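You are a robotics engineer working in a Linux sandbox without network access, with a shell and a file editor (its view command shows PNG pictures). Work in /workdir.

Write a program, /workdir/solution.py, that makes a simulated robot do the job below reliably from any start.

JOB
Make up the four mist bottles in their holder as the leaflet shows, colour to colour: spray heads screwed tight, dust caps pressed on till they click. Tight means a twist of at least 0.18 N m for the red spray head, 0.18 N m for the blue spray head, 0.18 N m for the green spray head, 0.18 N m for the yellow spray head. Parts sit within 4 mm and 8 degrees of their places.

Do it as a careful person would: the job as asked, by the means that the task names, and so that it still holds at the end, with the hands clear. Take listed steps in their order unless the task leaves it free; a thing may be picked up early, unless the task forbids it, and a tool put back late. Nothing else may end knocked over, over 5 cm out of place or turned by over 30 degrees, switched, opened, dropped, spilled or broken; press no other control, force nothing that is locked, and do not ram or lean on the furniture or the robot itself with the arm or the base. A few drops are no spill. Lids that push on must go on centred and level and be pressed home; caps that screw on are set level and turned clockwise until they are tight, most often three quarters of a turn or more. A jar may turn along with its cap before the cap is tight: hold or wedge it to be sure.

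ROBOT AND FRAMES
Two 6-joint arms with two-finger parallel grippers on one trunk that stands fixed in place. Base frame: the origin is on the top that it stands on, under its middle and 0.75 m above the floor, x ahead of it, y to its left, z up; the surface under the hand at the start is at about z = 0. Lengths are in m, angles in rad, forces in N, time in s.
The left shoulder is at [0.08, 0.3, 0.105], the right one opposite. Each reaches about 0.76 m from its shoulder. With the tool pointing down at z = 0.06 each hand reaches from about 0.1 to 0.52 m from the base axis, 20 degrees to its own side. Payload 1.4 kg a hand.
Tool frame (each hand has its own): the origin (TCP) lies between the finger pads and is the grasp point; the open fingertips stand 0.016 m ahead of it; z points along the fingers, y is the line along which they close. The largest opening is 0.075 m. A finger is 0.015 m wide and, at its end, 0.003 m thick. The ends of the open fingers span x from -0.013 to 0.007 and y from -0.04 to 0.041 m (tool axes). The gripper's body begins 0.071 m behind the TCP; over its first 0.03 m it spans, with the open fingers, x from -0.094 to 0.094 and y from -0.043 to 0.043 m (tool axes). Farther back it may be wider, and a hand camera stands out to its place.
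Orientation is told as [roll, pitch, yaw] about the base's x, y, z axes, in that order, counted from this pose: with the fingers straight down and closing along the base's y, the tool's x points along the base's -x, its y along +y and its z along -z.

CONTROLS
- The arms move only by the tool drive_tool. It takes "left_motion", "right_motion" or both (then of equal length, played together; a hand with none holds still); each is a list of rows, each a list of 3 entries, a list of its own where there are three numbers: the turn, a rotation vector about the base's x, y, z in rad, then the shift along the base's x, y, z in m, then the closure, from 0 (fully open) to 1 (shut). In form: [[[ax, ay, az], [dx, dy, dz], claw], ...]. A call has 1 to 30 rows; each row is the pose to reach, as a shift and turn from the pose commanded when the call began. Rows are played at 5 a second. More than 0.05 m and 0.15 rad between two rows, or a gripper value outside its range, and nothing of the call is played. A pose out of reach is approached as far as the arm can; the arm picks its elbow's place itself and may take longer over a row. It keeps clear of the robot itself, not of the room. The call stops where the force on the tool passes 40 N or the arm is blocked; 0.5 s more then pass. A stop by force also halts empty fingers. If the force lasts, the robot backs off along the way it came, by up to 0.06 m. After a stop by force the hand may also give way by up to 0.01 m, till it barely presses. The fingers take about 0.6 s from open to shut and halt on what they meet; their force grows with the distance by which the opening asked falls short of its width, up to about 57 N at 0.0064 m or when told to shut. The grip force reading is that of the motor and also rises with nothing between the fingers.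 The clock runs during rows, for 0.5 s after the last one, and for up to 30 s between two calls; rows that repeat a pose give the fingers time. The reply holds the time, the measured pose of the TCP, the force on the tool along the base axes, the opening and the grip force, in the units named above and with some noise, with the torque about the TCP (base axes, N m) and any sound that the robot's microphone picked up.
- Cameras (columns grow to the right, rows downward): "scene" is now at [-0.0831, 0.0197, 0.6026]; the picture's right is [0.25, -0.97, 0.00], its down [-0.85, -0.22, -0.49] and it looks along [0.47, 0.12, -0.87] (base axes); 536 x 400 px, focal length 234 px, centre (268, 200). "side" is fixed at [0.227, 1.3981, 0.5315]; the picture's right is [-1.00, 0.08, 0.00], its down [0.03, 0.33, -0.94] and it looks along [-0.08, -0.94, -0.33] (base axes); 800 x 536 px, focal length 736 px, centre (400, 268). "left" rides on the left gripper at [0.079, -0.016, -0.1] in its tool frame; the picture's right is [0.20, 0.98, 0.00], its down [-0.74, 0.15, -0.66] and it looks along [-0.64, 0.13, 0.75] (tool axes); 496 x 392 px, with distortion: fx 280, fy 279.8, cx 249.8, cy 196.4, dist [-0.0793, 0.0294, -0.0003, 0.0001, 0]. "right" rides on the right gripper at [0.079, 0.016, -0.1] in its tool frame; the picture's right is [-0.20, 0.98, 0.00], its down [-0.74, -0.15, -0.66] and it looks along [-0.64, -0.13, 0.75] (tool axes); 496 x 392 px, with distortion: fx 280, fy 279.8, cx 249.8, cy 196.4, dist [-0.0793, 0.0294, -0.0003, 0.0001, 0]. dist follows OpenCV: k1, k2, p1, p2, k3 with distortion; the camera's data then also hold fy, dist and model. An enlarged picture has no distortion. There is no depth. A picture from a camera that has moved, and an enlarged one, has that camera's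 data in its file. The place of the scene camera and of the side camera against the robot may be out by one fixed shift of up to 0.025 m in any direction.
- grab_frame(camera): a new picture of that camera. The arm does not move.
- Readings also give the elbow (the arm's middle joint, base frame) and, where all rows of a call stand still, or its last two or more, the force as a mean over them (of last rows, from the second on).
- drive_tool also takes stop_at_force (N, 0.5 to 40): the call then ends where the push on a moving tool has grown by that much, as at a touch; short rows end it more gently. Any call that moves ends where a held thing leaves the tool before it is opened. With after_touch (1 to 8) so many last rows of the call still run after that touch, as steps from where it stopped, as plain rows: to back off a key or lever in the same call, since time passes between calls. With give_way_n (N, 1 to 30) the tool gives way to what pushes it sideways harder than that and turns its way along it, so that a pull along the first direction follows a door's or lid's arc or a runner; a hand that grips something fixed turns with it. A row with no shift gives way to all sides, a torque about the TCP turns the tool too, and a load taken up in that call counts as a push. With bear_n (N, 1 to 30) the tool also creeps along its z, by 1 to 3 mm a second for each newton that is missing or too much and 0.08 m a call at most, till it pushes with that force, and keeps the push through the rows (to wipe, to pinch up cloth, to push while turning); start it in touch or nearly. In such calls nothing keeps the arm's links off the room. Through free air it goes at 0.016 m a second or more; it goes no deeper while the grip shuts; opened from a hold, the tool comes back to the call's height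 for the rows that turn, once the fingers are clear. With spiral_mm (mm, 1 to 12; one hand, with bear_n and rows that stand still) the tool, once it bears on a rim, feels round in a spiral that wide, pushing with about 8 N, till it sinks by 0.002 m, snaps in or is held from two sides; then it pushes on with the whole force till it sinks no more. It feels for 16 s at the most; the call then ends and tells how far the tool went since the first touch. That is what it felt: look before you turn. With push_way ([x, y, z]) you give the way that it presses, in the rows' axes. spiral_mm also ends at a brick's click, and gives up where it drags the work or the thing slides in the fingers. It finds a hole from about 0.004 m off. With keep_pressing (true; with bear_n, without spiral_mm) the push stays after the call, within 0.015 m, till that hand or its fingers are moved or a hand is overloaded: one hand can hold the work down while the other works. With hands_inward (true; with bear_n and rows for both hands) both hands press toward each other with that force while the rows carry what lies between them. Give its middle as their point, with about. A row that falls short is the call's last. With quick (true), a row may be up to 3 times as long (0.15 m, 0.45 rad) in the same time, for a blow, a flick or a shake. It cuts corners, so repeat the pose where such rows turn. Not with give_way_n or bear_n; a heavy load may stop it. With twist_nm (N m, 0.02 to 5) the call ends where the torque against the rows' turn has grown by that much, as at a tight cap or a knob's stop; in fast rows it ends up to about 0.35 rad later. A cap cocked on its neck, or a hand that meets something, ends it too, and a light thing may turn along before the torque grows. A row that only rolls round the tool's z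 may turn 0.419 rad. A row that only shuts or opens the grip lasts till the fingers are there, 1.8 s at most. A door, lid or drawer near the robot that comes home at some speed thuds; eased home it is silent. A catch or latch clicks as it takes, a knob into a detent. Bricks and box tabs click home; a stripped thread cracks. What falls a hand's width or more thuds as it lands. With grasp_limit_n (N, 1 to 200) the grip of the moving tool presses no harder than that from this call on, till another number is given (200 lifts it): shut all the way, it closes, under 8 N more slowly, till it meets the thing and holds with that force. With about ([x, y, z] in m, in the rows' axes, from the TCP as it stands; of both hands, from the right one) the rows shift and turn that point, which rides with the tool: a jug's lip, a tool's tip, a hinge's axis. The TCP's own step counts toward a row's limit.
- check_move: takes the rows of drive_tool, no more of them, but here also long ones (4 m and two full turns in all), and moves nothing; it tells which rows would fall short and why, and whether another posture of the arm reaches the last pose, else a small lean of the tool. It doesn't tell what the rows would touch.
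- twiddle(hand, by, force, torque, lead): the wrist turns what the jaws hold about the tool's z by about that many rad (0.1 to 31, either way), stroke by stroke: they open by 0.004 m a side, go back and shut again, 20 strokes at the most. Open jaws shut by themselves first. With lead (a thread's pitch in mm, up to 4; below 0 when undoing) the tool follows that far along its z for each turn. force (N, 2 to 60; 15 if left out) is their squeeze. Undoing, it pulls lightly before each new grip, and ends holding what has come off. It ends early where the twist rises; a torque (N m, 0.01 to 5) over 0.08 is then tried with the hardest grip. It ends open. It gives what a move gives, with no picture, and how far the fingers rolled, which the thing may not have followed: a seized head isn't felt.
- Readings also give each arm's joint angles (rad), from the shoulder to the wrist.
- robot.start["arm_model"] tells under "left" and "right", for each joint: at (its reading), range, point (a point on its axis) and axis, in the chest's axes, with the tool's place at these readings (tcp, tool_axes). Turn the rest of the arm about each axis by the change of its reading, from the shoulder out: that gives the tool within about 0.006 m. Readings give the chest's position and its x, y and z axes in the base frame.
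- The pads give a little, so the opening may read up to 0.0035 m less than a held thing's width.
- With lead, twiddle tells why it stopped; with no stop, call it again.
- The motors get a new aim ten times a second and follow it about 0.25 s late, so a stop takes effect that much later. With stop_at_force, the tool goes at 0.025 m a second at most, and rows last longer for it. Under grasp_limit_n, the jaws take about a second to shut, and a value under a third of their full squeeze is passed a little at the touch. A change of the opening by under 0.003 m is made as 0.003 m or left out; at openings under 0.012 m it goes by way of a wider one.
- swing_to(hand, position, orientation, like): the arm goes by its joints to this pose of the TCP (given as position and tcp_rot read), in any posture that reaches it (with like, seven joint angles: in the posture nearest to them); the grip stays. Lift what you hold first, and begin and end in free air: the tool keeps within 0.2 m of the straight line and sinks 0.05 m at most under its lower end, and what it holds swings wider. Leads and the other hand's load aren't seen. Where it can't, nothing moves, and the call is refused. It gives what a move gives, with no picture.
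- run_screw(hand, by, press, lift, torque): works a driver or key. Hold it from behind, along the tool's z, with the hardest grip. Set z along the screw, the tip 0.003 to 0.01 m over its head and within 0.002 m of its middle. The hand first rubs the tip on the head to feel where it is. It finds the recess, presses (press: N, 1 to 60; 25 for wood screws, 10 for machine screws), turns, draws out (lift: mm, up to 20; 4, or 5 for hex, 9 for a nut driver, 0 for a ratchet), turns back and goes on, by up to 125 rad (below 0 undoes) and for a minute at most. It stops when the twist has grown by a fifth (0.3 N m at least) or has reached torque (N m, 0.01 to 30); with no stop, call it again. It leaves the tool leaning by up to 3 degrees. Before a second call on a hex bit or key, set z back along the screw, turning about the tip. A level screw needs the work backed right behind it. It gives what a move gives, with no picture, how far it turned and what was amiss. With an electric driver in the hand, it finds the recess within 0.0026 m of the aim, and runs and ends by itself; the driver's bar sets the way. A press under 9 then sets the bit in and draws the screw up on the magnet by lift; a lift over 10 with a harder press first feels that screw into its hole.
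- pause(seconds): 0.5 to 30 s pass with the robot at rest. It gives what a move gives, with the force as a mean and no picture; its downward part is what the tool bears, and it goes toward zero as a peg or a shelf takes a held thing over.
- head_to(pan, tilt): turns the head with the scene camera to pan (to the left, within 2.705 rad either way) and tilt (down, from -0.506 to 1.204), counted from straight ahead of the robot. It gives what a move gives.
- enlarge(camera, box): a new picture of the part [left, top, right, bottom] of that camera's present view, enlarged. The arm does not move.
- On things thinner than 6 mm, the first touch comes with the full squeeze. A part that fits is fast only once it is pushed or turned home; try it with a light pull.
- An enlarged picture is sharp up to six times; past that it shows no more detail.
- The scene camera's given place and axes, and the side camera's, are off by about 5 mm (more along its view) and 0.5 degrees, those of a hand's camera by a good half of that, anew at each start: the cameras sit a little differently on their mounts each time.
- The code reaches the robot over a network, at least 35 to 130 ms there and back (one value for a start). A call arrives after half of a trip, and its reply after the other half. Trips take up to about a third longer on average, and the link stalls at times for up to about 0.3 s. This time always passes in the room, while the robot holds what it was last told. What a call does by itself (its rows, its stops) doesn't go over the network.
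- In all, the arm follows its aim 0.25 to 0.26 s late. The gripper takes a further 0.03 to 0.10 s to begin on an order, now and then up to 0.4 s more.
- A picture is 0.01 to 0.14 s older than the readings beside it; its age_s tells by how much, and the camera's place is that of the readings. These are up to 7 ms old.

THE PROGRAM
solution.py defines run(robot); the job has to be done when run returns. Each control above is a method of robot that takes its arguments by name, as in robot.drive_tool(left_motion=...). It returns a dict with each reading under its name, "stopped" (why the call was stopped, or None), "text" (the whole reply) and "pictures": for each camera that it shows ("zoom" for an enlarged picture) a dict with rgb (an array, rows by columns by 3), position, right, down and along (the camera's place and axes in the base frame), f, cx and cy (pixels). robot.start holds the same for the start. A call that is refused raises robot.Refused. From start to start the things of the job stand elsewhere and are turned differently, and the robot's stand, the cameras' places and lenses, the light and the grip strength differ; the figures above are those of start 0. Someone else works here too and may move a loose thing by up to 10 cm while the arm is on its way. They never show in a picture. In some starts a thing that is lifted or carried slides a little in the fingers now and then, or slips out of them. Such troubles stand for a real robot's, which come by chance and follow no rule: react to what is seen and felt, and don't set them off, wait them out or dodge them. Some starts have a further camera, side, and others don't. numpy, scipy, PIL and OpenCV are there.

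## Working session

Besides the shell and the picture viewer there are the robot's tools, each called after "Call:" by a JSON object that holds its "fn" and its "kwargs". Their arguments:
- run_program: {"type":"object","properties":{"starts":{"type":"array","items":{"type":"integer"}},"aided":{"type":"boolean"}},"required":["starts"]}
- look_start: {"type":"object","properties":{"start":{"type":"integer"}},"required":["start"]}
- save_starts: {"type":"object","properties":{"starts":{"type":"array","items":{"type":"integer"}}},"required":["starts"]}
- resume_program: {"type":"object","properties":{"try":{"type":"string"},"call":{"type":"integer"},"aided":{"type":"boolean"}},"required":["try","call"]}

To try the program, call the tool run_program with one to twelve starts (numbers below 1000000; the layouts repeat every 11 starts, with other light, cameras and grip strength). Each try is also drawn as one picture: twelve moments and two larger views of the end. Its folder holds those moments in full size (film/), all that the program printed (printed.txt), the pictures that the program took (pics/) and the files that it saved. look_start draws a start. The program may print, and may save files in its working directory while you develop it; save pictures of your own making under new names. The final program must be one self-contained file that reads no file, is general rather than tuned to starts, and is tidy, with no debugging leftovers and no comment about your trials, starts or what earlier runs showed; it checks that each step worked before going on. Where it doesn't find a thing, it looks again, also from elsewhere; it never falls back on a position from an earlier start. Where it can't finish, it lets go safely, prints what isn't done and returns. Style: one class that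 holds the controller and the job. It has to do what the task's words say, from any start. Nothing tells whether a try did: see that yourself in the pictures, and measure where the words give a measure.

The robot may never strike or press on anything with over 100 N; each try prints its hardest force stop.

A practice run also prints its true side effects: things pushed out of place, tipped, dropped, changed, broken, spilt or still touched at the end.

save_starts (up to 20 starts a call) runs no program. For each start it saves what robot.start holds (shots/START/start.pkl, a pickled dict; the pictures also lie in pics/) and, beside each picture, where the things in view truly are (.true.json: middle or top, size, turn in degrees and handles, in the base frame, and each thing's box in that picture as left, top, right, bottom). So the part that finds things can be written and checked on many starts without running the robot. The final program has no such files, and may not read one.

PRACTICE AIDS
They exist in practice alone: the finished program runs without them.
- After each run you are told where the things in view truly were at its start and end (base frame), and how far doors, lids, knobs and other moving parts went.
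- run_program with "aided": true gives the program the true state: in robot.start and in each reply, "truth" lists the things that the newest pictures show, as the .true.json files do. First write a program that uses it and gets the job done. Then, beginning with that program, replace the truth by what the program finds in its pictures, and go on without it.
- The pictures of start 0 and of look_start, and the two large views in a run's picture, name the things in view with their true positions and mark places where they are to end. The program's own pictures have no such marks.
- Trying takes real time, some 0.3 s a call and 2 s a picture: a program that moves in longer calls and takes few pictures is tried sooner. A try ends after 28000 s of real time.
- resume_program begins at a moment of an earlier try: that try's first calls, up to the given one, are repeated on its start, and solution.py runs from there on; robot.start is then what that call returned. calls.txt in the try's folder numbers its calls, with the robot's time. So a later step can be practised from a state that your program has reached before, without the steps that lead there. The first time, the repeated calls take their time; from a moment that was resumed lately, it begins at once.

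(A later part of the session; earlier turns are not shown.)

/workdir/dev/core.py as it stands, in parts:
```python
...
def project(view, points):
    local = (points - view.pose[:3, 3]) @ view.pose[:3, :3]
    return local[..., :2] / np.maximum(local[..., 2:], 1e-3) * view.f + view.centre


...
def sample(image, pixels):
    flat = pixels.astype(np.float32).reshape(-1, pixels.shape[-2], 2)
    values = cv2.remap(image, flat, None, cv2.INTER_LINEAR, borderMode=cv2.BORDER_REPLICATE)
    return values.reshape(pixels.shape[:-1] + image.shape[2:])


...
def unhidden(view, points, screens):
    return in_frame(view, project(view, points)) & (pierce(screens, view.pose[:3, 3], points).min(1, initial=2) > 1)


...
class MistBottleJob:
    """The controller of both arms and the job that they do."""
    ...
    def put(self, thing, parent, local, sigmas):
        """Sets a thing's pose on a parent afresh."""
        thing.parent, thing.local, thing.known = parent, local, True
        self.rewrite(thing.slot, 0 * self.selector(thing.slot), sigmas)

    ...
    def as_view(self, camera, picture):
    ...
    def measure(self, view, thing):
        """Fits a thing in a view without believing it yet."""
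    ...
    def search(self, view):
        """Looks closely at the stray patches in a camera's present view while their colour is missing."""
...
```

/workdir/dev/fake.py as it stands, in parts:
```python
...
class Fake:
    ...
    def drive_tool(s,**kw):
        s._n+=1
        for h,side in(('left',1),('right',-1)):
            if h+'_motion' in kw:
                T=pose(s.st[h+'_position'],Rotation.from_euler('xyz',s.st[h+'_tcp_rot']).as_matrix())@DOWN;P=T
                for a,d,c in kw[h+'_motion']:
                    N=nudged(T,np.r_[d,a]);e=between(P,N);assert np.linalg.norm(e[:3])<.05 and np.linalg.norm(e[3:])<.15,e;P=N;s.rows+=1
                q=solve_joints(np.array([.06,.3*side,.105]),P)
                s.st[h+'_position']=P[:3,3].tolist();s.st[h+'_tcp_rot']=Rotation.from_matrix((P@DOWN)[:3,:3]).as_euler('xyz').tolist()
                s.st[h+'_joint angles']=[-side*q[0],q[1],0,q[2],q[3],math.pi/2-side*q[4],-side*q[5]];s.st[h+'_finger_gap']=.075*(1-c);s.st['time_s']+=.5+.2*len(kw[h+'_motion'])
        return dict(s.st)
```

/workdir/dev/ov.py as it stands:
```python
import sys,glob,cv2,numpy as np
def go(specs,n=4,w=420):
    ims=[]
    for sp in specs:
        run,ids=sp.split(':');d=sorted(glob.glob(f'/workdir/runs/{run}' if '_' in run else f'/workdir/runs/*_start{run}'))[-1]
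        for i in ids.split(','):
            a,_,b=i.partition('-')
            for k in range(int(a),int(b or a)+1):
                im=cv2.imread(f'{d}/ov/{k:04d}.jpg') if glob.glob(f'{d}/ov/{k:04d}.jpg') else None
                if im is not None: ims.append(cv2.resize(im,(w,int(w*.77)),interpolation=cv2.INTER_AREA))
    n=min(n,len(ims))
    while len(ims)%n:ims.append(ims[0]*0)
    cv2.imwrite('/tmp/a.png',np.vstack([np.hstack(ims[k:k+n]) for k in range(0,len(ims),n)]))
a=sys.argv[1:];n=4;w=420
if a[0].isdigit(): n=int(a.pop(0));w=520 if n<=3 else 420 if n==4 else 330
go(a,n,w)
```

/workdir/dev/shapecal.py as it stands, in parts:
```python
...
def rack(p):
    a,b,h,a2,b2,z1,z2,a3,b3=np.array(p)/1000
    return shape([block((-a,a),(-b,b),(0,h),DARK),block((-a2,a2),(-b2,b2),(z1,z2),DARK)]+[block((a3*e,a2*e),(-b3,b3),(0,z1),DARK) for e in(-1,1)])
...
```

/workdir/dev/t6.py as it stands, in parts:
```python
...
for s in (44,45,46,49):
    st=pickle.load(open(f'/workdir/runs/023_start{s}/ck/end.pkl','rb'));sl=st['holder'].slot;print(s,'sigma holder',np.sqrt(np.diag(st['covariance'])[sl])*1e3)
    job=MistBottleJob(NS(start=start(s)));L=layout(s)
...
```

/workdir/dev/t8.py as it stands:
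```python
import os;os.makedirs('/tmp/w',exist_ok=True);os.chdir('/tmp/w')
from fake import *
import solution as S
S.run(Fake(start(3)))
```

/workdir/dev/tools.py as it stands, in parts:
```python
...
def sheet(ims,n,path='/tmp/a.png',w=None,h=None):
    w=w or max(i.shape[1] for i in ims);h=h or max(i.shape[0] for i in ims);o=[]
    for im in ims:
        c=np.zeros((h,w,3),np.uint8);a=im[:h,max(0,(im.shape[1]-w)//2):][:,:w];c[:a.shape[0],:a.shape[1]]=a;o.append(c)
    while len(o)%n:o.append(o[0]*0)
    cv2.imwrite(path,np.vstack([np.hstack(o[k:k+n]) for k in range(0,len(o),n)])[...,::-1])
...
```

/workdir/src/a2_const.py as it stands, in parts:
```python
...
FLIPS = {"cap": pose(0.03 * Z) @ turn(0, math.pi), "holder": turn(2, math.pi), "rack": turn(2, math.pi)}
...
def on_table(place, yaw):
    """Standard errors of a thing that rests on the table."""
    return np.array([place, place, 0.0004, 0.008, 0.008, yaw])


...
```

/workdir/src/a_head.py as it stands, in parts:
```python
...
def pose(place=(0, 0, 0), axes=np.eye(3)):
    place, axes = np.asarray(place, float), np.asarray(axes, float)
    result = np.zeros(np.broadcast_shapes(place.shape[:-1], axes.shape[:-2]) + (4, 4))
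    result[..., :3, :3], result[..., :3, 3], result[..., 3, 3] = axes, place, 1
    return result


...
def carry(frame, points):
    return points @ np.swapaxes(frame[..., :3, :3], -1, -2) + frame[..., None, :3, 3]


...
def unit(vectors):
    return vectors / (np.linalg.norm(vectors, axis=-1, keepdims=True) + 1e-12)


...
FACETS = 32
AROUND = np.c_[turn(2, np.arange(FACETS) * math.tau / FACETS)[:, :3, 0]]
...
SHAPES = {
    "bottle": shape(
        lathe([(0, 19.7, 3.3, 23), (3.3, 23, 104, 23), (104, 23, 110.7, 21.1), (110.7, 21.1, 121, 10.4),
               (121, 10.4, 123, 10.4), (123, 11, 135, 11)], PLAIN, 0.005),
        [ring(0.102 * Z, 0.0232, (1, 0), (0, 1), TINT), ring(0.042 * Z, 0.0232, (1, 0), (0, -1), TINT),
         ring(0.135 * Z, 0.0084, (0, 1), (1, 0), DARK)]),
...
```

```bash
cd /workdir/dev; export PYTHONPATH=$PYTHONPATH:/workdir/dev:/workdir; sed -i 's/solve_joints(np.array(\[.06,.3\*side,.105\]),P)/solve_joints(pose([.06,.3*side,.105]),P)/' fake.py; wc -l ../src/*.py; time timeout 500 python t8.py; grep -v "\* " /tmp/w/log.txt | tail -30 | cut -c1-160
```

```text
    76 ../src/a2_const.py
   261 ../src/a_head.py
    99 ../src/b2_plan.py
   329 ../src/b_vision.py
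   168 ../src/c_est.py
   216 ../src/d_see.py
   183 ../src/e_plan.py
    93 ../src/f_move.py
   122 ../src/g_job.py
   337 ../src/h_ops.py
     4 ../src/y_run.py
   155 ../src/z_log.py
  2043 total
Traceback (most recent call last):
  File "/workdir/solution.py", line 2040, in run
    exec(DEV.get('do', 'job.run()'), globals(), {'job': job})
    ~~~~^^^^^^^^^^^^^^^^^^^^^^^^^^^^^^^^^^^^^^^^^^^^^^^^^^^^^
  File "<string>", line 1, in <module>
  File "/workdir/solution.py", line 1536, in get_ready
    raise RuntimeError(f"the {thing.name} was not found")
RuntimeError: the tube rack was not found

[9 9s]   adopt scene bottle holder [294.  171.7   0. ] ?
[9 9s]     adopted #9 q0.81 [294.3 171.   -0. ] 
[9 9s]   flip bottle holder
[9 9s]  find_large leaflet [scene,scene,scene]
[9 9s]   turn_head 0.3539 0.608
[12 9s]   adopt scene leaflet [478.4 242.7   0. ] ?
[12 9s]     adopted #12 q0.59 [478.8 232.7   0.1] 
[12 9s]  find_large tube rack [scene,scene,scene]
[16 9s]  route left [0.7, -0.9, 2.0, -0.2, 0.0, 0.0] 2 legs cpu 0.0
[18 12s]  route right [-0.7, -0.9, 2.0, -0.2, 0.0, 0.0] 2 legs cpu 0.0
[20 15s]  turn_head 0.7 0.95
[22 15s]  turn_head -0.7 0.95
[24 15s]  turn_head 0 0.95
[26 15s]  find_large tube rack [scene,scene,scene]
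[30 15s]  route left [-0.6, -0.9, 2.0, -0.2, 0.0, 0.0] 2 legs cpu 0.1
[32 20s]  route right [0.6, -0.9, 2.0, -0.2, 0.0, 0.0] 2 legs cpu 0.1
[34 25s]  turn_head 0.7 0.95
[36 25s]  turn_head -0.7 0.95
[38 25s]  turn_head 0 0.95
[40 25s]  find_large tube rack [scene,scene,scene]
[44 25s]  Traceback (most recent call last):
  File "/workdir/solution.py", line 2040, in run
    exec(DEV.get('do', 'job.run()'), globals(), {'job': job})
    ~~~~^^^^^^^^^^^^^^^^^^^^^^^^^^^^^^^^^^^^^^^^^^^^^^^^^^^^^
  File "<string>", line 1, in <module>
  File "/workdir/solution.py", line 1536, in get_ready
    raise RuntimeError(f"the {thing.name} was not found")
RuntimeError: the tube rack was not found

[44 25s]  real 4.9068543910980225 cpu 6.749147873
real	0m6.639s
user	0m6.604s
sys	0m0.202s
```

Call:
{"fn": "run_program", "kwargs": {"starts": [55,56,57,58,59,60], "aided": true}}

```text
start 55: the program ran to its end; ended at 123 s after 56 calls; force stops 0; side effects: none; picture: runs/025_start55/film.png
truly, at the start (base frame, m): bottle holder middle [0.321, 0.141, 0.02], turned -90.0 degrees; red mist bottle middle [0.12, 0.133, 0.068], turned -8.0 degrees; dip tube middle [0.404, -0.169, 0.077], turned -65.0 degrees; blue mist bottle middle [0.16, 0.603, 0.068], turned 49.0 degrees; dip tube middle [0.425, -0.212, 0.077], turned -65.0 degrees; green mist bottle middle [0.121, 0.4, 0.068], turned -137.0 degrees; dip tube middle [0.445, -0.256, 0.077], turned -65.0 degrees; yellow mist bottle middle [0.209, 0.262, 0.068], turned 36.0 degrees; dip tube middle [0.465, -0.299, 0.077], turned -65.0 degrees; red spray head middle [0.423, -0.023, 0.013], turned 131.0 degrees; red dust cap middle [0.244, -0.393, 0.012], turned 89.0 degrees; blue spray head middle [0.143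, -0.389, 0.013], turned -119.0 degrees; blue dust cap middle [0.319, -0.331, 0.012], turned -140.0 degrees; green spray head middle [0.194, 0.025, 0.013], turned -9.0 degrees; green dust cap middle [0.26, -0.063, 0.012], turned 169.0 degrees; yellow spray head middle [0.161, -0.124, 0.013], turned 70.0 degrees
truly, at the end (base frame, m): bottle holder middle [0.321, 0.141, 0.02], turned -90.0 degrees; red mist bottle middle [0.12, 0.133, 0.068], turned -8.0 degrees; dip tube middle [0.404, -0.169, 0.077], turned -65.0 degrees; blue mist bottle middle [0.16, 0.603, 0.068], turned 49.0 degrees; dip tube middle [0.425, -0.212, 0.077], turned -65.0 degrees; green mist bottle middle [0.121, 0.4, 0.068], turned -137.0 degrees; dip tube middle [0.445, -0.256, 0.077], turned -65.0 degrees; yellow mist bottle middle [0.209, 0.262, 0.068], turned 36.0 degrees; dip tube middle [0.465, -0.299, 0.077], turned -65.0 degrees; red spray head middle [0.423, -0.023, 0.013], turned 131.0 degrees; red dust cap middle [0.244, -0.393, 0.012], turned 89.0 degrees; blue spray head middle [0.143, -0.389, 0.013], turned -119.0 degrees; blue dust cap middle [0.319, -0.331, 0.012], turned -140.0 degrees; green spray head middle [0.194, 0.025, 0.013], turned -9.0 degrees; green dust cap middle [0.26, -0.063, 0.012], turned 169.0 degrees; yellow spray head middle [0.161, -0.124, 0.013], turned 70.0 degrees

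start 56: the program ran to its end; ended at 141 s after 89 calls; force stops 0; side effects: none; picture: runs/025_start56/film.png
truly, at the start (base frame, m): bottle holder middle [0.282, -0.167, 0.02], turned 10.0 degrees; red mist bottle middle [0.159, -0.062, 0.068], turned -15.0 degrees; dip tube middle [0.369, -0.389, 0.077], turned -87.0 degrees; blue mist bottle middle [0.251, 0.257, 0.068], turned 1.0 degrees; dip tube middle [0.372, -0.437, 0.077], turned -87.0 degrees; green mist bottle middle [0.378, 0.07, 0.068], turned 14.0 degrees; dip tube middle [0.375, -0.485, 0.077], turned -87.0 degrees; yellow mist bottle middle [0.247, 0.167, 0.068], turned 8.0 degrees; dip tube middle [0.378, -0.533, 0.077], turned -87.0 degrees; red spray head middle [0.281, -0.479, 0.013], turned 87.0 degrees; red dust cap middle [0.281, -0.546, 0.012], turned 173.0 degrees; blue spray head middle [0.077, -0.587, 0.013], turned -102.0 degrees; blue dust cap middle [0.272, -0.65, 0.012], turned -162.0 degrees; green spray head middle [0.236, -0.294, 0.013], turned -119.0 degrees; green dust cap middle [0.229, -0.383, 0.012], turned -112.0 degrees; yellow spray head middle [0.498, -0.497, 0.013], turned -48.0 degrees
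truly, at the end (base frame, m): bottle holder middle [0.282, -0.167, 0.02], turned 10.0 degrees; red mist bottle middle [0.159, -0.062, 0.068], turned -15.0 degrees; dip tube middle [0.369, -0.389, 0.077], turned -87.0 degrees; blue mist bottle middle [0.251, 0.257, 0.068], turned 1.0 degrees; dip tube middle [0.372, -0.437, 0.077], turned -87.0 degrees; green mist bottle middle [0.378, 0.07, 0.068], turned 14.0 degrees; dip tube middle [0.375, -0.485, 0.077], turned -87.0 degrees; yellow mist bottle middle [0.247, 0.167, 0.068], turned 8.0 degrees; dip tube middle [0.378, -0.533, 0.077], turned -87.0 degrees; red spray head middle [0.281, -0.479, 0.013], turned 87.0 degrees; red dust cap middle [0.281, -0.546, 0.012], turned 173.0 degrees; blue spray head middle [0.077, -0.587, 0.013], turned -102.0 degrees; blue dust cap middle [0.272, -0.65, 0.012], turned -162.0 degrees; green spray head middle [0.236, -0.294, 0.013], turned -119.0 degrees; green dust cap middle [0.229, -0.383, 0.012], turned -112.0 degrees; yellow spray head middle [0.498, -0.497, 0.013], turned -48.0 degrees

start 57: the program ran to its end; ended at 171 s after 102 calls; force stops 0; side effects: none; picture: runs/025_start57/film.png
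truly, at the start (base frame, m): bottle holder middle [0.285, -0.228, 0.02], turned -85.0 degrees; red mist bottle middle [0.125, -0.094, 0.068], turned 108.0 degrees; dip tube middle [0.351, -0.504, 0.077], turned -93.0 degrees; blue mist bottle middle [0.246, 0.053, 0.068], turned -77.0 degrees; dip tube middle [0.348, -0.552, 0.077], turned -93.0 degrees; green mist bottle middle [0.082, 0.093, 0.068], turned -55.0 degrees; dip tube middle [0.346, -0.6, 0.077], turned -93.0 degrees; yellow mist bottle middle [0.129, 0.022, 0.023], turned 2.0 degrees; dip tube middle [0.343, -0.648, 0.077], turned -93.0 degrees; red spray head middle [0.428, -0.611, 0.013], turned -129.0 degrees; red dust cap middle [0.202, -0.399, 0.012], turned -11.0 degrees; blue spray head middle [0.195, -0.633, 0.013], turned 9.0 degrees; blue dust cap middle [0.142, -0.189, 0.012], turned 95.0 degrees; green spray head middle [0.359, -0.738, 0.013], turned 146.0 degrees; green dust cap middle [0.208, -0.536, 0.012], turned -168.0 degrees; yellow spray head middle [0.1, -0.441, 0.013], turned -132.0 degrees
truly, at the end (base frame, m): bottle holder middle [0.285, -0.228, 0.02], turned -85.0 degrees; red mist bottle middle [0.125, -0.094, 0.068], turned 108.0 degrees; blue mist bottle middle [0.246, 0.053, 0.068], turned -77.0 degrees; dip tube middle [0.348, -0.552, 0.077], turned -93.0 degrees; green mist bottle middle [0.082, 0.093, 0.068], turned -55.0 degrees; dip tube middle [0.346, -0.6, 0.077], turned -93.0 degrees; yellow mist bottle middle [0.129, 0.022, 0.023], turned 2.0 degrees; dip tube middle [0.343, -0.648, 0.077], turned -93.0 degrees; red spray head middle [0.428, -0.611, 0.013], turned -129.0 degrees; red dust cap middle [0.202, -0.399, 0.012], turned -11.0 degrees; blue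 spray head middle [0.195, -0.633, 0.013], turned 9.0 degrees; green spray head middle [0.359, -0.738, 0.013], turned 146.0 degrees; green dust cap middle [0.208, -0.536, 0.012], turned -168.0 degrees; yellow spray head middle [0.1, -0.441, 0.013], turned -132.0 degrees; yellow dust cap middle [0.355, -0.425, 0.012], turned -29.0 degrees; tube stand middle [0.347, -0.576, 0.064], turned -93.0 degrees

start 58: the program ran to its end; ended at 50 s after 42 calls; force stops 0; side effects: none; picture: runs/025_start58/film.png
truly, at the start (base frame, m): bottle holder middle [0.282, 0.17, 0.02], turned -90.0 degrees; red mist bottle middle [0.213, 0.406, 0.068], turned 157.0 degrees; dip tube middle [0.369, -0.08, 0.077], turned -84.0 degrees; blue mist bottle middle [0.367, 0.243, 0.068], turned -170.0 degrees; dip tube middle [0.375, -0.128, 0.077], turned -84.0 degrees; green mist bottle middle [0.312, 0.494, 0.068], turned -66.0 degrees; dip tube middle [0.38, -0.176, 0.077], turned -84.0 degrees; yellow mist bottle middle [0.264, 0.591, 0.068], turned -174.0 degrees; dip tube middle [0.386, -0.224, 0.077], turned -84.0 degrees; red spray head middle [0.136, 0.17, 0.013], turned -20.0 degrees; red dust cap middle [0.392, 0.156, 0.012], turned 84.0 degrees; blue spray head middle [0.456, -0.118, 0.013], turned -30.0 degrees; blue dust cap middle [0.204, 0.125, 0.012], turned 174.0 degrees; green spray head middle [0.159, -0.325, 0.013], turned 138.0 degrees; green dust cap middle [0.371, 0.084, 0.012], turned -169.0 degrees; yellow spray head middle [0.055, -0.085, 0.013], turned -10.0 degrees
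truly, at the end (base frame, m): bottle holder middle [0.282, 0.17, 0.02], turned -90.0 degrees; red mist bottle middle [0.213, 0.406, 0.068], turned 157.0 degrees; dip tube middle [0.369, -0.08, 0.077], turned -84.0 degrees; blue mist bottle middle [0.367, 0.243, 0.068], turned -170.0 degrees; dip tube middle [0.375, -0.128, 0.077], turned -84.0 degrees; green mist bottle middle [0.312, 0.494, 0.068], turned -66.0 degrees; dip tube middle [0.38, -0.176, 0.077], turned -84.0 degrees; yellow mist bottle middle [0.264, 0.591, 0.068], turned -174.0 degrees; dip tube middle [0.386, -0.224, 0.077], turned -84.0 degrees; red spray head middle [0.136, 0.17, 0.013], turned -20.0 degrees; red dust cap middle [0.392, 0.156, 0.012], turned 84.0 degrees; blue spray head middle [0.456, -0.118, 0.013], turned -30.0 degrees; blue dust cap middle [0.204, 0.125, 0.012], turned 174.0 degrees; green spray head middle [0.159, -0.325, 0.013], turned 138.0 degrees; green dust cap middle [0.371, 0.084, 0.012], turned -169.0 degrees; yellow spray head middle [0.055, -0.085, 0.013], turned -10.0 degrees
Traceback (most recent call last):
  File "solution.py", line 2040, in run
    exec(DEV.get('do', 'job.run()'), globals(), {'job': job})
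    ~~~~^^^^^^^^^^^^^^^^^^^^^^^^^^^^^^^^^^^^^^^^^^^^^^^^^^^^^
  File "<string>", line 1, in <module>
  File "solution.py", line 1536, in get_ready
    raise RuntimeError(f"the {thing.name} was not found")
RuntimeError: the tube rack was not found

start 59: the program ran to its end; ended at 101 s after 57 calls; force stops 0; side effects: none; picture: runs/025_start59/film.png
truly, at the start (base frame, m): bottle holder middle [0.274, 0.053, 0.02], turned -89.0 degrees; red mist bottle middle [0.236, 0.256, 0.068], turned 88.0 degrees; dip tube middle [0.359, -0.231, 0.077], turned -92.0 degrees; blue mist bottle middle [0.406, 0.037, 0.068], turned 10.0 degrees; dip tube middle [0.357, -0.279, 0.077], turned -92.0 degrees; green mist bottle middle [0.188, 0.425, 0.068], turned -2.0 degrees; dip tube middle [0.356, -0.327, 0.077], turned -92.0 degrees; yellow mist bottle middle [0.138, 0.102, 0.068], turned 103.0 degrees; dip tube middle [0.355, -0.375, 0.077], turned -92.0 degrees; red spray head middle [0.367, -0.142, 0.013], turned -163.0 degrees; red dust cap middle [0.246, -0.158, 0.012], turned -141.0 degrees; blue spray head middle [0.461, -0.207, 0.013], turned -106.0 degrees; blue dust cap middle [0.044, -0.141, 0.012], turned 169.0 degrees; green spray head middle [0.144, 0.029, 0.013], turned -70.0 degrees; green dust cap middle [0.166, -0.341, 0.012], turned 113.0 degrees; yellow spray head middle [0.412, -0.055, 0.013], turned -74.0 degrees
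truly, at the end (base frame, m): bottle holder middle [0.274, 0.053, 0.02], turned -89.0 degrees; red mist bottle middle [0.236, 0.256, 0.068], turned 88.0 degrees; dip tube middle [0.359, -0.231, 0.077], turned -92.0 degrees; blue mist bottle middle [0.406, 0.037, 0.068], turned 10.0 degrees; dip tube middle [0.357, -0.279, 0.077], turned -92.0 degrees; green mist bottle middle [0.188, 0.425, 0.068], turned -2.0 degrees; dip tube middle [0.356, -0.327, 0.077], turned -92.0 degrees; yellow mist bottle middle [0.138, 0.102, 0.068], turned 103.0 degrees; dip tube middle [0.355, -0.375, 0.077], turned -92.0 degrees; red spray head middle [0.367, -0.142, 0.013], turned -163.0 degrees; red dust cap middle [0.246, -0.158, 0.012], turned -141.0 degrees; blue spray head middle [0.461, -0.207, 0.013], turned -106.0 degrees; blue dust cap middle [0.044, -0.141, 0.012], turned 169.0 degrees; green spray head middle [0.144, 0.029, 0.013], turned -70.0 degrees; green dust cap middle [0.166, -0.341, 0.012], turned 113.0 degrees; yellow spray head middle [0.412, -0.055, 0.013], turned -74.0 degrees

start 60: the program ran to its end; ended at 108 s after 55 calls; force stops 0; side effects: none; picture: runs/025_start60/film.png
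truly, at the start (base frame, m): bottle holder middle [0.324, 0.195, 0.02], turned 89.0 degrees; red mist bottle middle [0.298, 0.414, 0.068], turned -153.0 degrees; dip tube middle [0.433, -0.085, 0.077], turned -90.0 degrees; blue mist bottle middle [0.09, 0.157, 0.068], turned -154.0 degrees; dip tube middle [0.433, -0.133, 0.077], turned -90.0 degrees; green mist bottle middle [0.192, 0.491, 0.068], turned 122.0 degrees; dip tube middle [0.434, -0.182, 0.077], turned -89.0 degrees; yellow mist bottle middle [0.418, 0.419, 0.068], turned 122.0 degrees; dip tube middle [0.433, -0.229, 0.077], turned -90.0 degrees; red spray head middle [0.424, 0.051, 0.013], turned -125.0 degrees; red dust cap middle [0.26, -0.141, 0.012], turned 18.0 degrees; blue spray head middle [0.179, -0.136, 0.013], turned 156.0 degrees; blue dust cap middle [0.163, 0.112, 0.012], turned -126.0 degrees; green spray head middle [0.422, 0.162, 0.013], turned 91.0 degrees; green dust cap middle [0.22, 0.012, 0.012], turned -123.0 degrees; yellow spray head middle [0.156, 0.037, 0.013], turned 161.0 degrees
truly, at the end (base frame, m): bottle holder middle [0.324, 0.195, 0.02], turned 89.0 degrees; red mist bottle middle [0.298, 0.414, 0.068], turned -153.0 degrees; dip tube middle [0.433, -0.085, 0.077], turned -90.0 degrees; blue mist bottle middle [0.09, 0.157, 0.068], turned -154.0 degrees; dip tube middle [0.433, -0.133, 0.077], turned -90.0 degrees; green mist bottle middle [0.192, 0.491, 0.068], turned 122.0 degrees; dip tube middle [0.434, -0.182, 0.077], turned -89.0 degrees; yellow mist bottle middle [0.418, 0.419, 0.068], turned 122.0 degrees; dip tube middle [0.433, -0.229, 0.077], turned -90.0 degrees; red spray head middle [0.424, 0.051, 0.013], turned -125.0 degrees; red dust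 cap middle [0.26, -0.141, 0.012], turned 18.0 degrees; blue spray head middle [0.179, -0.136, 0.013], turned 156.0 degrees; blue dust cap middle [0.163, 0.112, 0.012], turned -126.0 degrees; green spray head middle [0.422, 0.162, 0.013], turned 91.0 degrees; green dust cap middle [0.22, 0.012, 0.012], turned -123.0 degrees; yellow spray head middle [0.156, 0.037, 0.013], turned 161.0 degrees
```

```bash
cd /workdir/dev; cat > sm.py <<'EOF'
import sys,glob,re,numpy as np
for s in sys.argv[1:]:
    d=sorted(glob.glob(f'/workdir/runs/*_start{s}'))[-1];L=open(d+'/log.txt').read().split('\n')
    E=[];odd=[]
    for l in L:
        if '  * ' in l:
            m=re.search(r'E\[(.*)\] (\d+)d',l)
            if m:
                e=np.array(m[1].split(),float);E.append(e)
                if int(m[2])>5: odd.append(l.split('* ')[1].split(' [')[0]+' '+re.search(r'sense \S+',l)[0]+f' {m[2]}d')
            if 'UNKNOWN' in l: odd.append(l.split('* ')[1])
    sur=[int(x) for l in L if 'see#' in l for x in re.findall(r'[ ][a-z]+\+*:0\.[6-9]\d/(\d+)',l)];rej=[x for l in L if 'see#' in l for x in re.findall(r'~[a-z]+\+*:0\.[7-9]\d/\d+',l)]
    E=np.array(E).reshape(-1,3);print(s,'mean',E.mean(0).round(1),'max',abs(E).max(0,initial=0),'surprise',np.percentile(sur or [0],[50,90]),rej,odd,L[-2][:60])
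EOF
python sm.py 55 56 57 58 59 60; grep -v "\* " ../runs/025_start57/log.txt | cut -c1-150 | grep -v "adopt scene\|route" | tail -62;  grep -v "\* " ../runs/025_start58/log.txt | head -14
```

```text
55 mean [2.3 0.5 0. ] max [5.7 6.2 1.7] surprise [2. 8.] [] ['blue dust cap sense 0.4 180d'] [57 123s]  real 123.19700789451599 cpu 42.522433764
56 mean [ 2.  -2.8  0. ] max [4.9 6.7 2. ] surprise [2. 9.] ['~tu:0.75/0', '~le:0.98/1', '~le:0.93/37', '~le:0.98/0', '~yhe:0.83/0', '~rca:0.97/0'] ['red dust cap sense 1.5 179d', 'blue dust cap sense 0.5 180d', 'green dust cap sense 1.1 180d'] [90 141s]  real 143.51497268676758 cpu 37.35444909
57 mean [ 1.4 -3.  -0.1] max [3.8 7.  2. ] surprise [2.  7.2] ['~le:0.97/36', '~le:0.98/0', '~ho:0.96/1', '~rhe:0.94/1'] ['green dust cap sense 0.7 179d'] [103 171s]  real 183.7536919116974 cpu 59.456081689
58 mean [11.8 -1.2 -0.6] max [11.8  1.2  0.6] surprise [0. 0.] [] ['tube rack UNKNOWN', 'red mist bottle UNKNOWN', 'blue mist bottle UNKNOWN', 'green mist bottle UNKNOWN', 'yellow mist bottle UNKNOWN', 'red spray head UNKNOWN', 'blue spray head UNKNOWN', 'green spray head UNKNOWN', 'yellow spray head UNKNOWN', 'red dust cap UNKNOWN', 'blue dust cap UNKNOWN', 'green dust cap UNKNOWN', 'yellow dust cap UNKNOWN', 'dip tube UNKNOWN', 'dip tube UNKNOWN', 'dip tube UNKNOWN', 'dip tube UNKNOWN'] [43 48s]  real 46.61352014541626 cpu 7.368980591
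59 mean [1.9 0.5 0.1] max [4.8 8.3 1.7] surprise [3.  6.9] ['~le:0.90/0'] ['red dust cap sense 0.3 180d', 'blue dust cap sense 0.4 180d'] [58 101s]  real 112.42873811721802 cpu 37.394583026
60 mean [0.7 0.2 0. ] max [2.8 5.1 1.6] surprise [ 2.  10.2] ['~ho:0.96/33', '~bca:0.95/1', '~rbo:0.75/0'] ['green dust cap sense 0.0 179d'] [56 108s]  real 115.43614459037781 cpu 31.198274627
[27 23s]    adopted #27 q0.89 [123.6  74.   23.3]  E[ -2.9 -15.5   0.7] 0d
[27 23s]  turn_head -0.7 0.95
[33 46s]    adopted #33 q0.94 [234.9  33.6   0.2]  E[-11.2 -18.6  -0.3] 1d
[33 46s]  turn_head 0.7 0.95
[39 55s]  calibrate left
[39 55s]   take_view left [0.23, 0.03, 0.07] . [blue mist bottle] .
[41 66s]   see#41 left f262 0.3s ho:0.95/10 bbo:0.90/10 ybo:0.92/4 ra:1.00/4 le:0.85/3 | 
[41 66s]   take_view left [0.13, 0.01, 0.02] . [yellow mist bottle] .
[43 69s]   see#43 left f262 0.2s ho:0.96/3 rbo:0.90/5 bbo:0.86/5 ybo:0.96/1 | 
[44 69s]   take_view left [0.12, -0.11, 0.07] . [red mist bottle] .
[47 80s]   see#47 left f262 0.3s bhe:0.93/0 yhe:0.79/4 rca:1.00/0 bca:0.94/1 gca:0.98/3 yca:0.92/1 ho:0.82/2 rbo:0.81/1 ybo:0.94/10 ra:0.90/5 tu:0.85/
[48 80s]   adopt left green mist bottle [103.9  98.3   0. ] ?
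[48 80s]     adopted #48 q0.94 [85.7 93.8  0.5]  E[ 3.6  1.  -0. ] 0d
[48 80s]   take_view left [0.23, 0.03, 0.07] . [blue mist bottle] .
[50 86s]   see#50 left f262 0.5s bhe:0.99/1 yhe:0.96/3 rca:0.97/4 bca:0.94/4 gca:0.88/11 ho:0.91/1 rbo:0.85/1 bbo:0.90/3 gbo:0.83/0 ybo:0.93/2 ra:0.97
[50 86s]  calibrate right
[51 92s]   take_view right [0.13, -0.1, 0.07] . [red mist bottle] .
[51 92s]   take_view right [0.21, -0.4, 0.01] . [red dust cap] .
[51 92s]   take_view right [0.21, -0.55, 0.01] . [green dust cap] .
[53 98s]   see#53 right f262 0.3s bhe:0.97/1 yhe:0.92/2 gca:0.94/2 ~yca:0.48/6 ra:0.88/13 tu:0.97/3 tu:0.90/3 tu:0.87/2 tu:0.87/6 | 
[54 98s]   adopt right red spray head [ 454.1 -635.7   18.9] ?
[54 98s]     adopted #54 q0.92 [ 447.6 -629.8   18.8]  E[ 3.3 -5.3 -0.1] 1d
[55 98s]   take_view right [0.13, 0.02, 0.02] . [yellow mist bottle] .
[58 109s]   see#58 right f262 0.3s bca:0.91/1 ho:0.79/2 rbo:0.94/4 bbo:0.90/0 gbo:0.87/2 ybo:0.93/0 | 
[58 109s]   take_view right [0.29, -0.23, 0.02] . [bottle holder] .
[60 113s]   see#60 right f262 0.2s rca:0.94/4 bca:0.93/1 ho:0.82/10 rbo:0.84/6 ybo:0.80/4 ~le:0.97/36 | 
[60 113s]   take_view right [0.13, -0.1, 0.07] . [red mist bottle] .
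[60 113s]   take_view right [0.1, -0.45, 0.01] . [yellow spray head] .
[60 113s]   take_view right [0.21, -0.4, 0.01] . [red dust cap] .
[60 113s]   take_view right [0.14, -0.19, 0.01] . [blue dust cap] .
[61 119s]  hunt [red mist bottle,blue mist bottle,green mist bottle,yellow mist bottle,red spray head,blue spray head,green spray head,yellow spray he
[61 119s]   turn_head -0.847 1.11
[64 122s]   see#64 scene f612 0.2s yhe:0.98/2 rca:0.98/0 bca:0.97/2 ho:0.90/2 rbo:0.92/2 bbo:0.98/1 gbo:0.85/1 ybo:0.96/3 ~le:0.98/0 | 
[66 122s]   see#66 scene f624 0.1s ho:0.91/1 rbo:0.93/0 bbo:0.92/1 ybo:0.97/2 le:0.89/2 | 
[67 122s]   see#67 scene f794 0.3s rhe:0.98/7 bhe:0.96/3 yhe:0.98/1 rca:0.95/1 gca:0.97/0 yca:0.94/2 ho:0.94/16 ra:0.90/2 tu:0.85/3 tu:0.91/2 tu:0.90/
[68 122s]   turn_head 0.8658 1
[71 129s]   see#71 scene f642 0.1s bbo:0.89/3 gbo:0.89/3 ybo:0.95/1 | 
[71 129s]   turn_head -1.3 0.6281
[74 132s]   see#74 scene f878 0.0s yhe:0.98/0 | 
[74 132s]   turn_head 0.6756 0.6652
[77 135s]   see#77 scene f886 0.0s | 
[77 135s]   turn_head -0.5777 0.811
[80 137s]   see#80 scene f791 0.1s rca:0.99/0 yca:0.96/1 ho:0.88/3 ra:0.97/1 tu:0.64/2 le:0.96/18 | 
[81 137s]   turn_head 1.172 0.6841
[84 142s]   see#84 scene f869 0.0s | 
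[84 142s]   turn_head -0.3769 1.274
[87 144s]   see#87 scene f573 0.2s bca:0.96/0 ~ho:0.96/1 rbo:0.90/0 bbo:0.93/0 gbo:0.88/1 ybo:0.94/1 | 
[88 144s]   see#88 scene f612 0.1s rca:0.97/3 gca:0.98/0 ho:0.98/1 | 
[89 144s]   turn_head -0.9042 0.5386
[92 148s]   see#92 scene f1089 0.2s ~rhe:0.94/1 ra:0.99/1 tu:0.91/1 tu:0.98/3 le:1.00/2 | 
[92 148s]   turn_head 1.3 0.9232
[95 152s]   see#95 scene f658 0.0s | 
[96 152s]   see#96 scene f848 0.0s | 
[96 152s]   take_view right [0.06, -0.4, 0.02]
[96 152s]   take_view left [0.06, -0.4, 0.02]
[98 158s]   see#98 left f262 0.1s bhe:0.88/1 yhe:0.92/9 rca:0.97/5 bca:0.96/5 gca:0.92/1 | 
[99 164s]   take_view right [0.34, -0.76, 0.02]
[102 171s]   see#102 right f262 0.1s rhe:0.99/2 bhe:0.91/4 ra:0.92/20 tu:0.73/2 tu:0.77/4 | 
[103 171s]   adopt right green spray head [ 348.3 -765.6   18.9] ?
[103 171s]     adopted #103 q0.75 [ 350.  -762.7   18.8]  E[ 2.6 -7.  -0.1] 1d
[103 171s]  make_out_ends bottle holder 1
[103 171s]  real 183.7536919116974 cpu 59.456081689
[3 10s]  turn_head 0.7 0.95
[5 11s]  turn_head -0.7 0.95
[7 13s]  turn_head 0 0.95
[9 15s]  find_large bottle holder [scene,scene,scene]
[10 15s]   adopt scene bottle holder [299.9 172.    0. ] ?
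[10 15s]     adopted #10 q0.96 [298.3 170.8   0. ]  E[16.3  0.8 -0.5] 180d
[10 15s]   flip bottle holder
[10 15s]  find_large leaflet [scene,scene,scene]
[11 15s]   adopt scene leaflet [469.8 228.4   0. ] ?
[11 15s]     adopted #11 q0.80 [479.8 230.8   0.1] 
[11 15s]  find_large tube rack [scene,scene,scene]
[15 15s]  route left [0.7, -0.9, 2.0, -0.2, 0.0, 0.0] 2 legs cpu 0.1
[17 22s]  route right [-0.7, -0.9, 2.0, -0.2, 0.0, 0.0] 2 legs cpu 0.1
[19 26s]  turn_head 0.7 0.95
```

```bash
cd /workdir/dev; ls ../runs/025_start58/ov | tr '\n' ' '; python ov.py 3 58:9-14,25-28
```

```text
0005.jpg 0007.jpg 0009.jpg 0010.jpg 0011.jpg 0012.jpg 0013.jpg 0014.jpg 0015.jpg 0021.jpg 0023.jpg 0025.jpg 0026.jpg 0027.jpg 0028.jpg 0029.jpg 0035.jpg 0037.jpg 0039.jpg 0040.jpg 0041.jpg 0042.jpg 0043.jpg 
```

View /tmp/a.png

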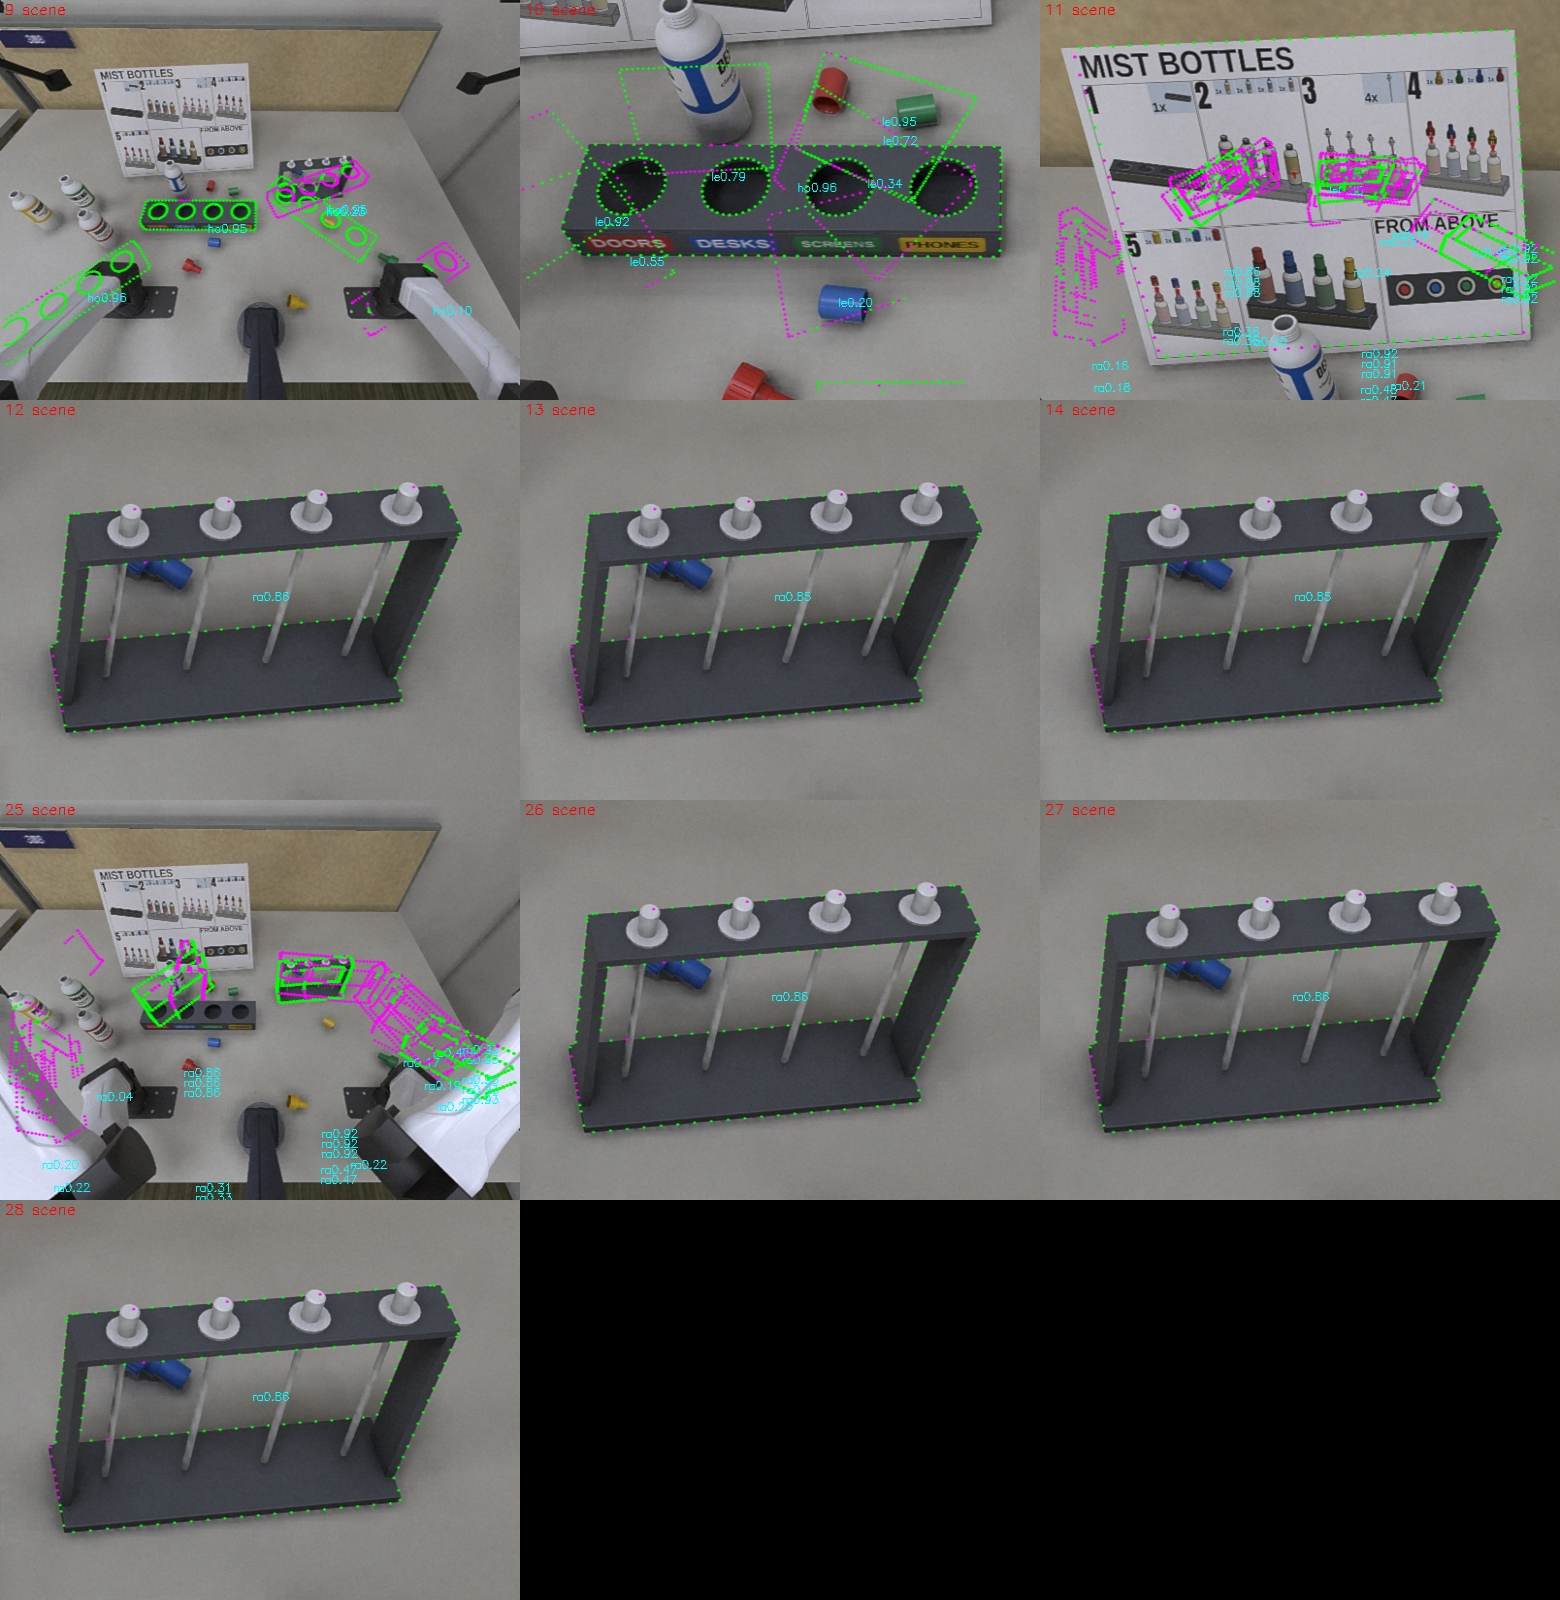

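```bash
cd /workdir/dev; export PYTHONPATH=$PYTHONPATH:/workdir/dev:/workdir; cat >> tools.py <<'EOF'
from PIL import Image
NONE=np.zeros((0,FACETS+2,4))
def load(f):
    p=json.load(open(f));p['rgb']=np.array(Image.open(f[:-5]+'.png').convert('RGB'));return p
def rundir(s): return sorted(glob.glob(f'/workdir/runs/*_start{s}' if '_' not in str(s) else f'/workdir/runs/{s}'))[-1]
def state(path,robot=None):
    job=MistBottleJob.__new__(MistBottleJob);job.__dict__.update(pickle.load(open(path,'rb')));job.robot=robot
    for t in job.things: t.form=SHAPES[t.kind]
    for v in job.lenses.values(): v.rgb=np.zeros(v.rgb,np.float32)
    if hasattr(job,'view'): job.view.rgb=job.view.rgb.astype(np.float32)
    return job
EOF
cat > t9.py <<'EOF'
from tools import *
d=rundir(58);job=state(d+'/ck/end.pkl');print(job.errors[job.scene_slot]*1e3,np.sqrt(np.diag(job.covariance)[job.scene_slot])*1e3)
fs=sorted(glob.glob(d+'/pics/*_zoom.json'));v=job.as_view('scene',load(fs[-1]))
job.put(job.rack,None,job.rack.local,on_table(.008,.03));r=job.measure(v,job.rack);print(r.quality,r.surprise,r.step*1e3)
D=[]
for f in glob.glob('/workdir/runs/025*/caps.pkl'):
    with open(f,'rb') as h:
        while True:
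            try: D.append(pickle.load(h))
            except EOFError: break
rows=[];ims=[]
for d in D:
    v=NS(rgb=d['rgb'].astype(np.float32),f=d['f'],centre=d['centre'],pose=d['pose']);F=d['frame']@(FLIPS['cap'] if d['wrong'] else pose())
    if v.rgb.size==0: continue
    for sign,h in((1,0.),(-1,.03)):
        sight=v.pose[:3,3]-F[:3,3]-h*F[:3,2];facing=-sign*unit(sight)@F[:3,2];sc=v.f/np.linalg.norm(sight)
        P=carry(F,np.vstack([AROUND*r for r in(.002,.005,.007,.0085)])+h*Z)
        if facing>.12 and facing*sc>200 and unhidden(v,P,d['screens']).all():
            b=sample(cv2.GaussianBlur(v.rgb,(0,0),max(.5,facing*sc*.0006)),project(v,P)).max(1);lo,mid,hi=np.percentile(b,[10,50,90])
            rim=sample(v.rgb,project(v,carry(F,AROUND*.0109+h*Z))).max(1)
            rows.append((sign,facing,facing*sc,(hi-lo)/hi,mid/np.median(rim),lo/np.median(rim),d['colour']))
            im=np.clip(v.rgb,0,255).astype(np.uint8);k=110/max(im.shape);im=cv2.resize(im,None,fx=k,fy=k,interpolation=cv2.INTER_CUBIC);cv2.putText(im,f'{(hi-lo)/hi:.2f}',(2,10),0,.4,(0,0,0));ims.append((sign,(hi-lo)/hi,im))
for s in(1,-1):
    print('open' if s>0 else 'closed')
    for r in sorted([r for r in rows if r[0]==s],key=lambda r:r[3]*s)[:16]: print('  %.2f %4.0f  var %.2f mid %.2f lo %.2f %s'%r[1:])
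    print(len([r for r in rows if r[0]==s]))
sheet([i[2] for s in(1,-1) for i in sorted([i for i in ims if i[0]==s],key=lambda i:i[1]*s)[:28]],14,w=112,h=112)
EOF
python t9.py
```

```text
[-0.087  0.02  -0.144 -0.008 -0.002  0.023 -8.193  3.508 -2.529] [14.675 14.675  4.694  2.997  2.98   4.828  4.18   5.623  6.335]
0.8464878512519274 26.346420426655573 [-8.85  -6.299  9.061 -6.353  7.649  4.683]
open
  0.43  348  var 0.29 mid 0.85 lo 0.71 red
  0.40  326  var 0.31 mid 0.82 lo 0.66 red
  0.39  410  var 0.32 mid 0.87 lo 0.69 red
  0.29  587  var 0.41 mid 1.06 lo 0.86 red
  0.45  796  var 0.41 mid 0.89 lo 0.64 red
  0.63  606  var 0.53 mid 0.70 lo 0.42 red
  0.83  857  var 0.65 mid 0.48 lo 0.28 red
7
closed
  0.50  467  var 0.30 mid 0.97 lo 0.89 red
  0.33  269  var 0.25 mid 0.87 lo 0.77 blue
  0.39  371  var 0.23 mid 1.00 lo 0.91 blue
  0.14  263  var 0.22 mid 1.01 lo 0.91 blue
  0.17  338  var 0.21 mid 1.04 lo 0.95 blue
  0.46  417  var 0.20 mid 0.91 lo 0.80 red
  0.83  585  var 0.19 mid 1.07 lo 0.94 green
  0.34  708  var 0.17 mid 1.03 lo 0.90 green
  0.43  407  var 0.17 mid 1.02 lo 0.96 green
  0.34  305  var 0.16 mid 0.87 lo 0.79 green
  0.95 1535  var 0.15 mid 1.05 lo 0.95 blue
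  0.84  937  var 0.14 mid 1.15 lo 1.06 blue
  0.44  819  var 0.13 mid 0.98 lo 0.88 red
  0.62 1131  var 0.13 mid 1.08 lo 0.98 blue
  0.66  637  var 0.12 mid 1.06 lo 0.97 green
  0.69 1112  var 0.12 mid 1.04 lo 0.97 green
18
```

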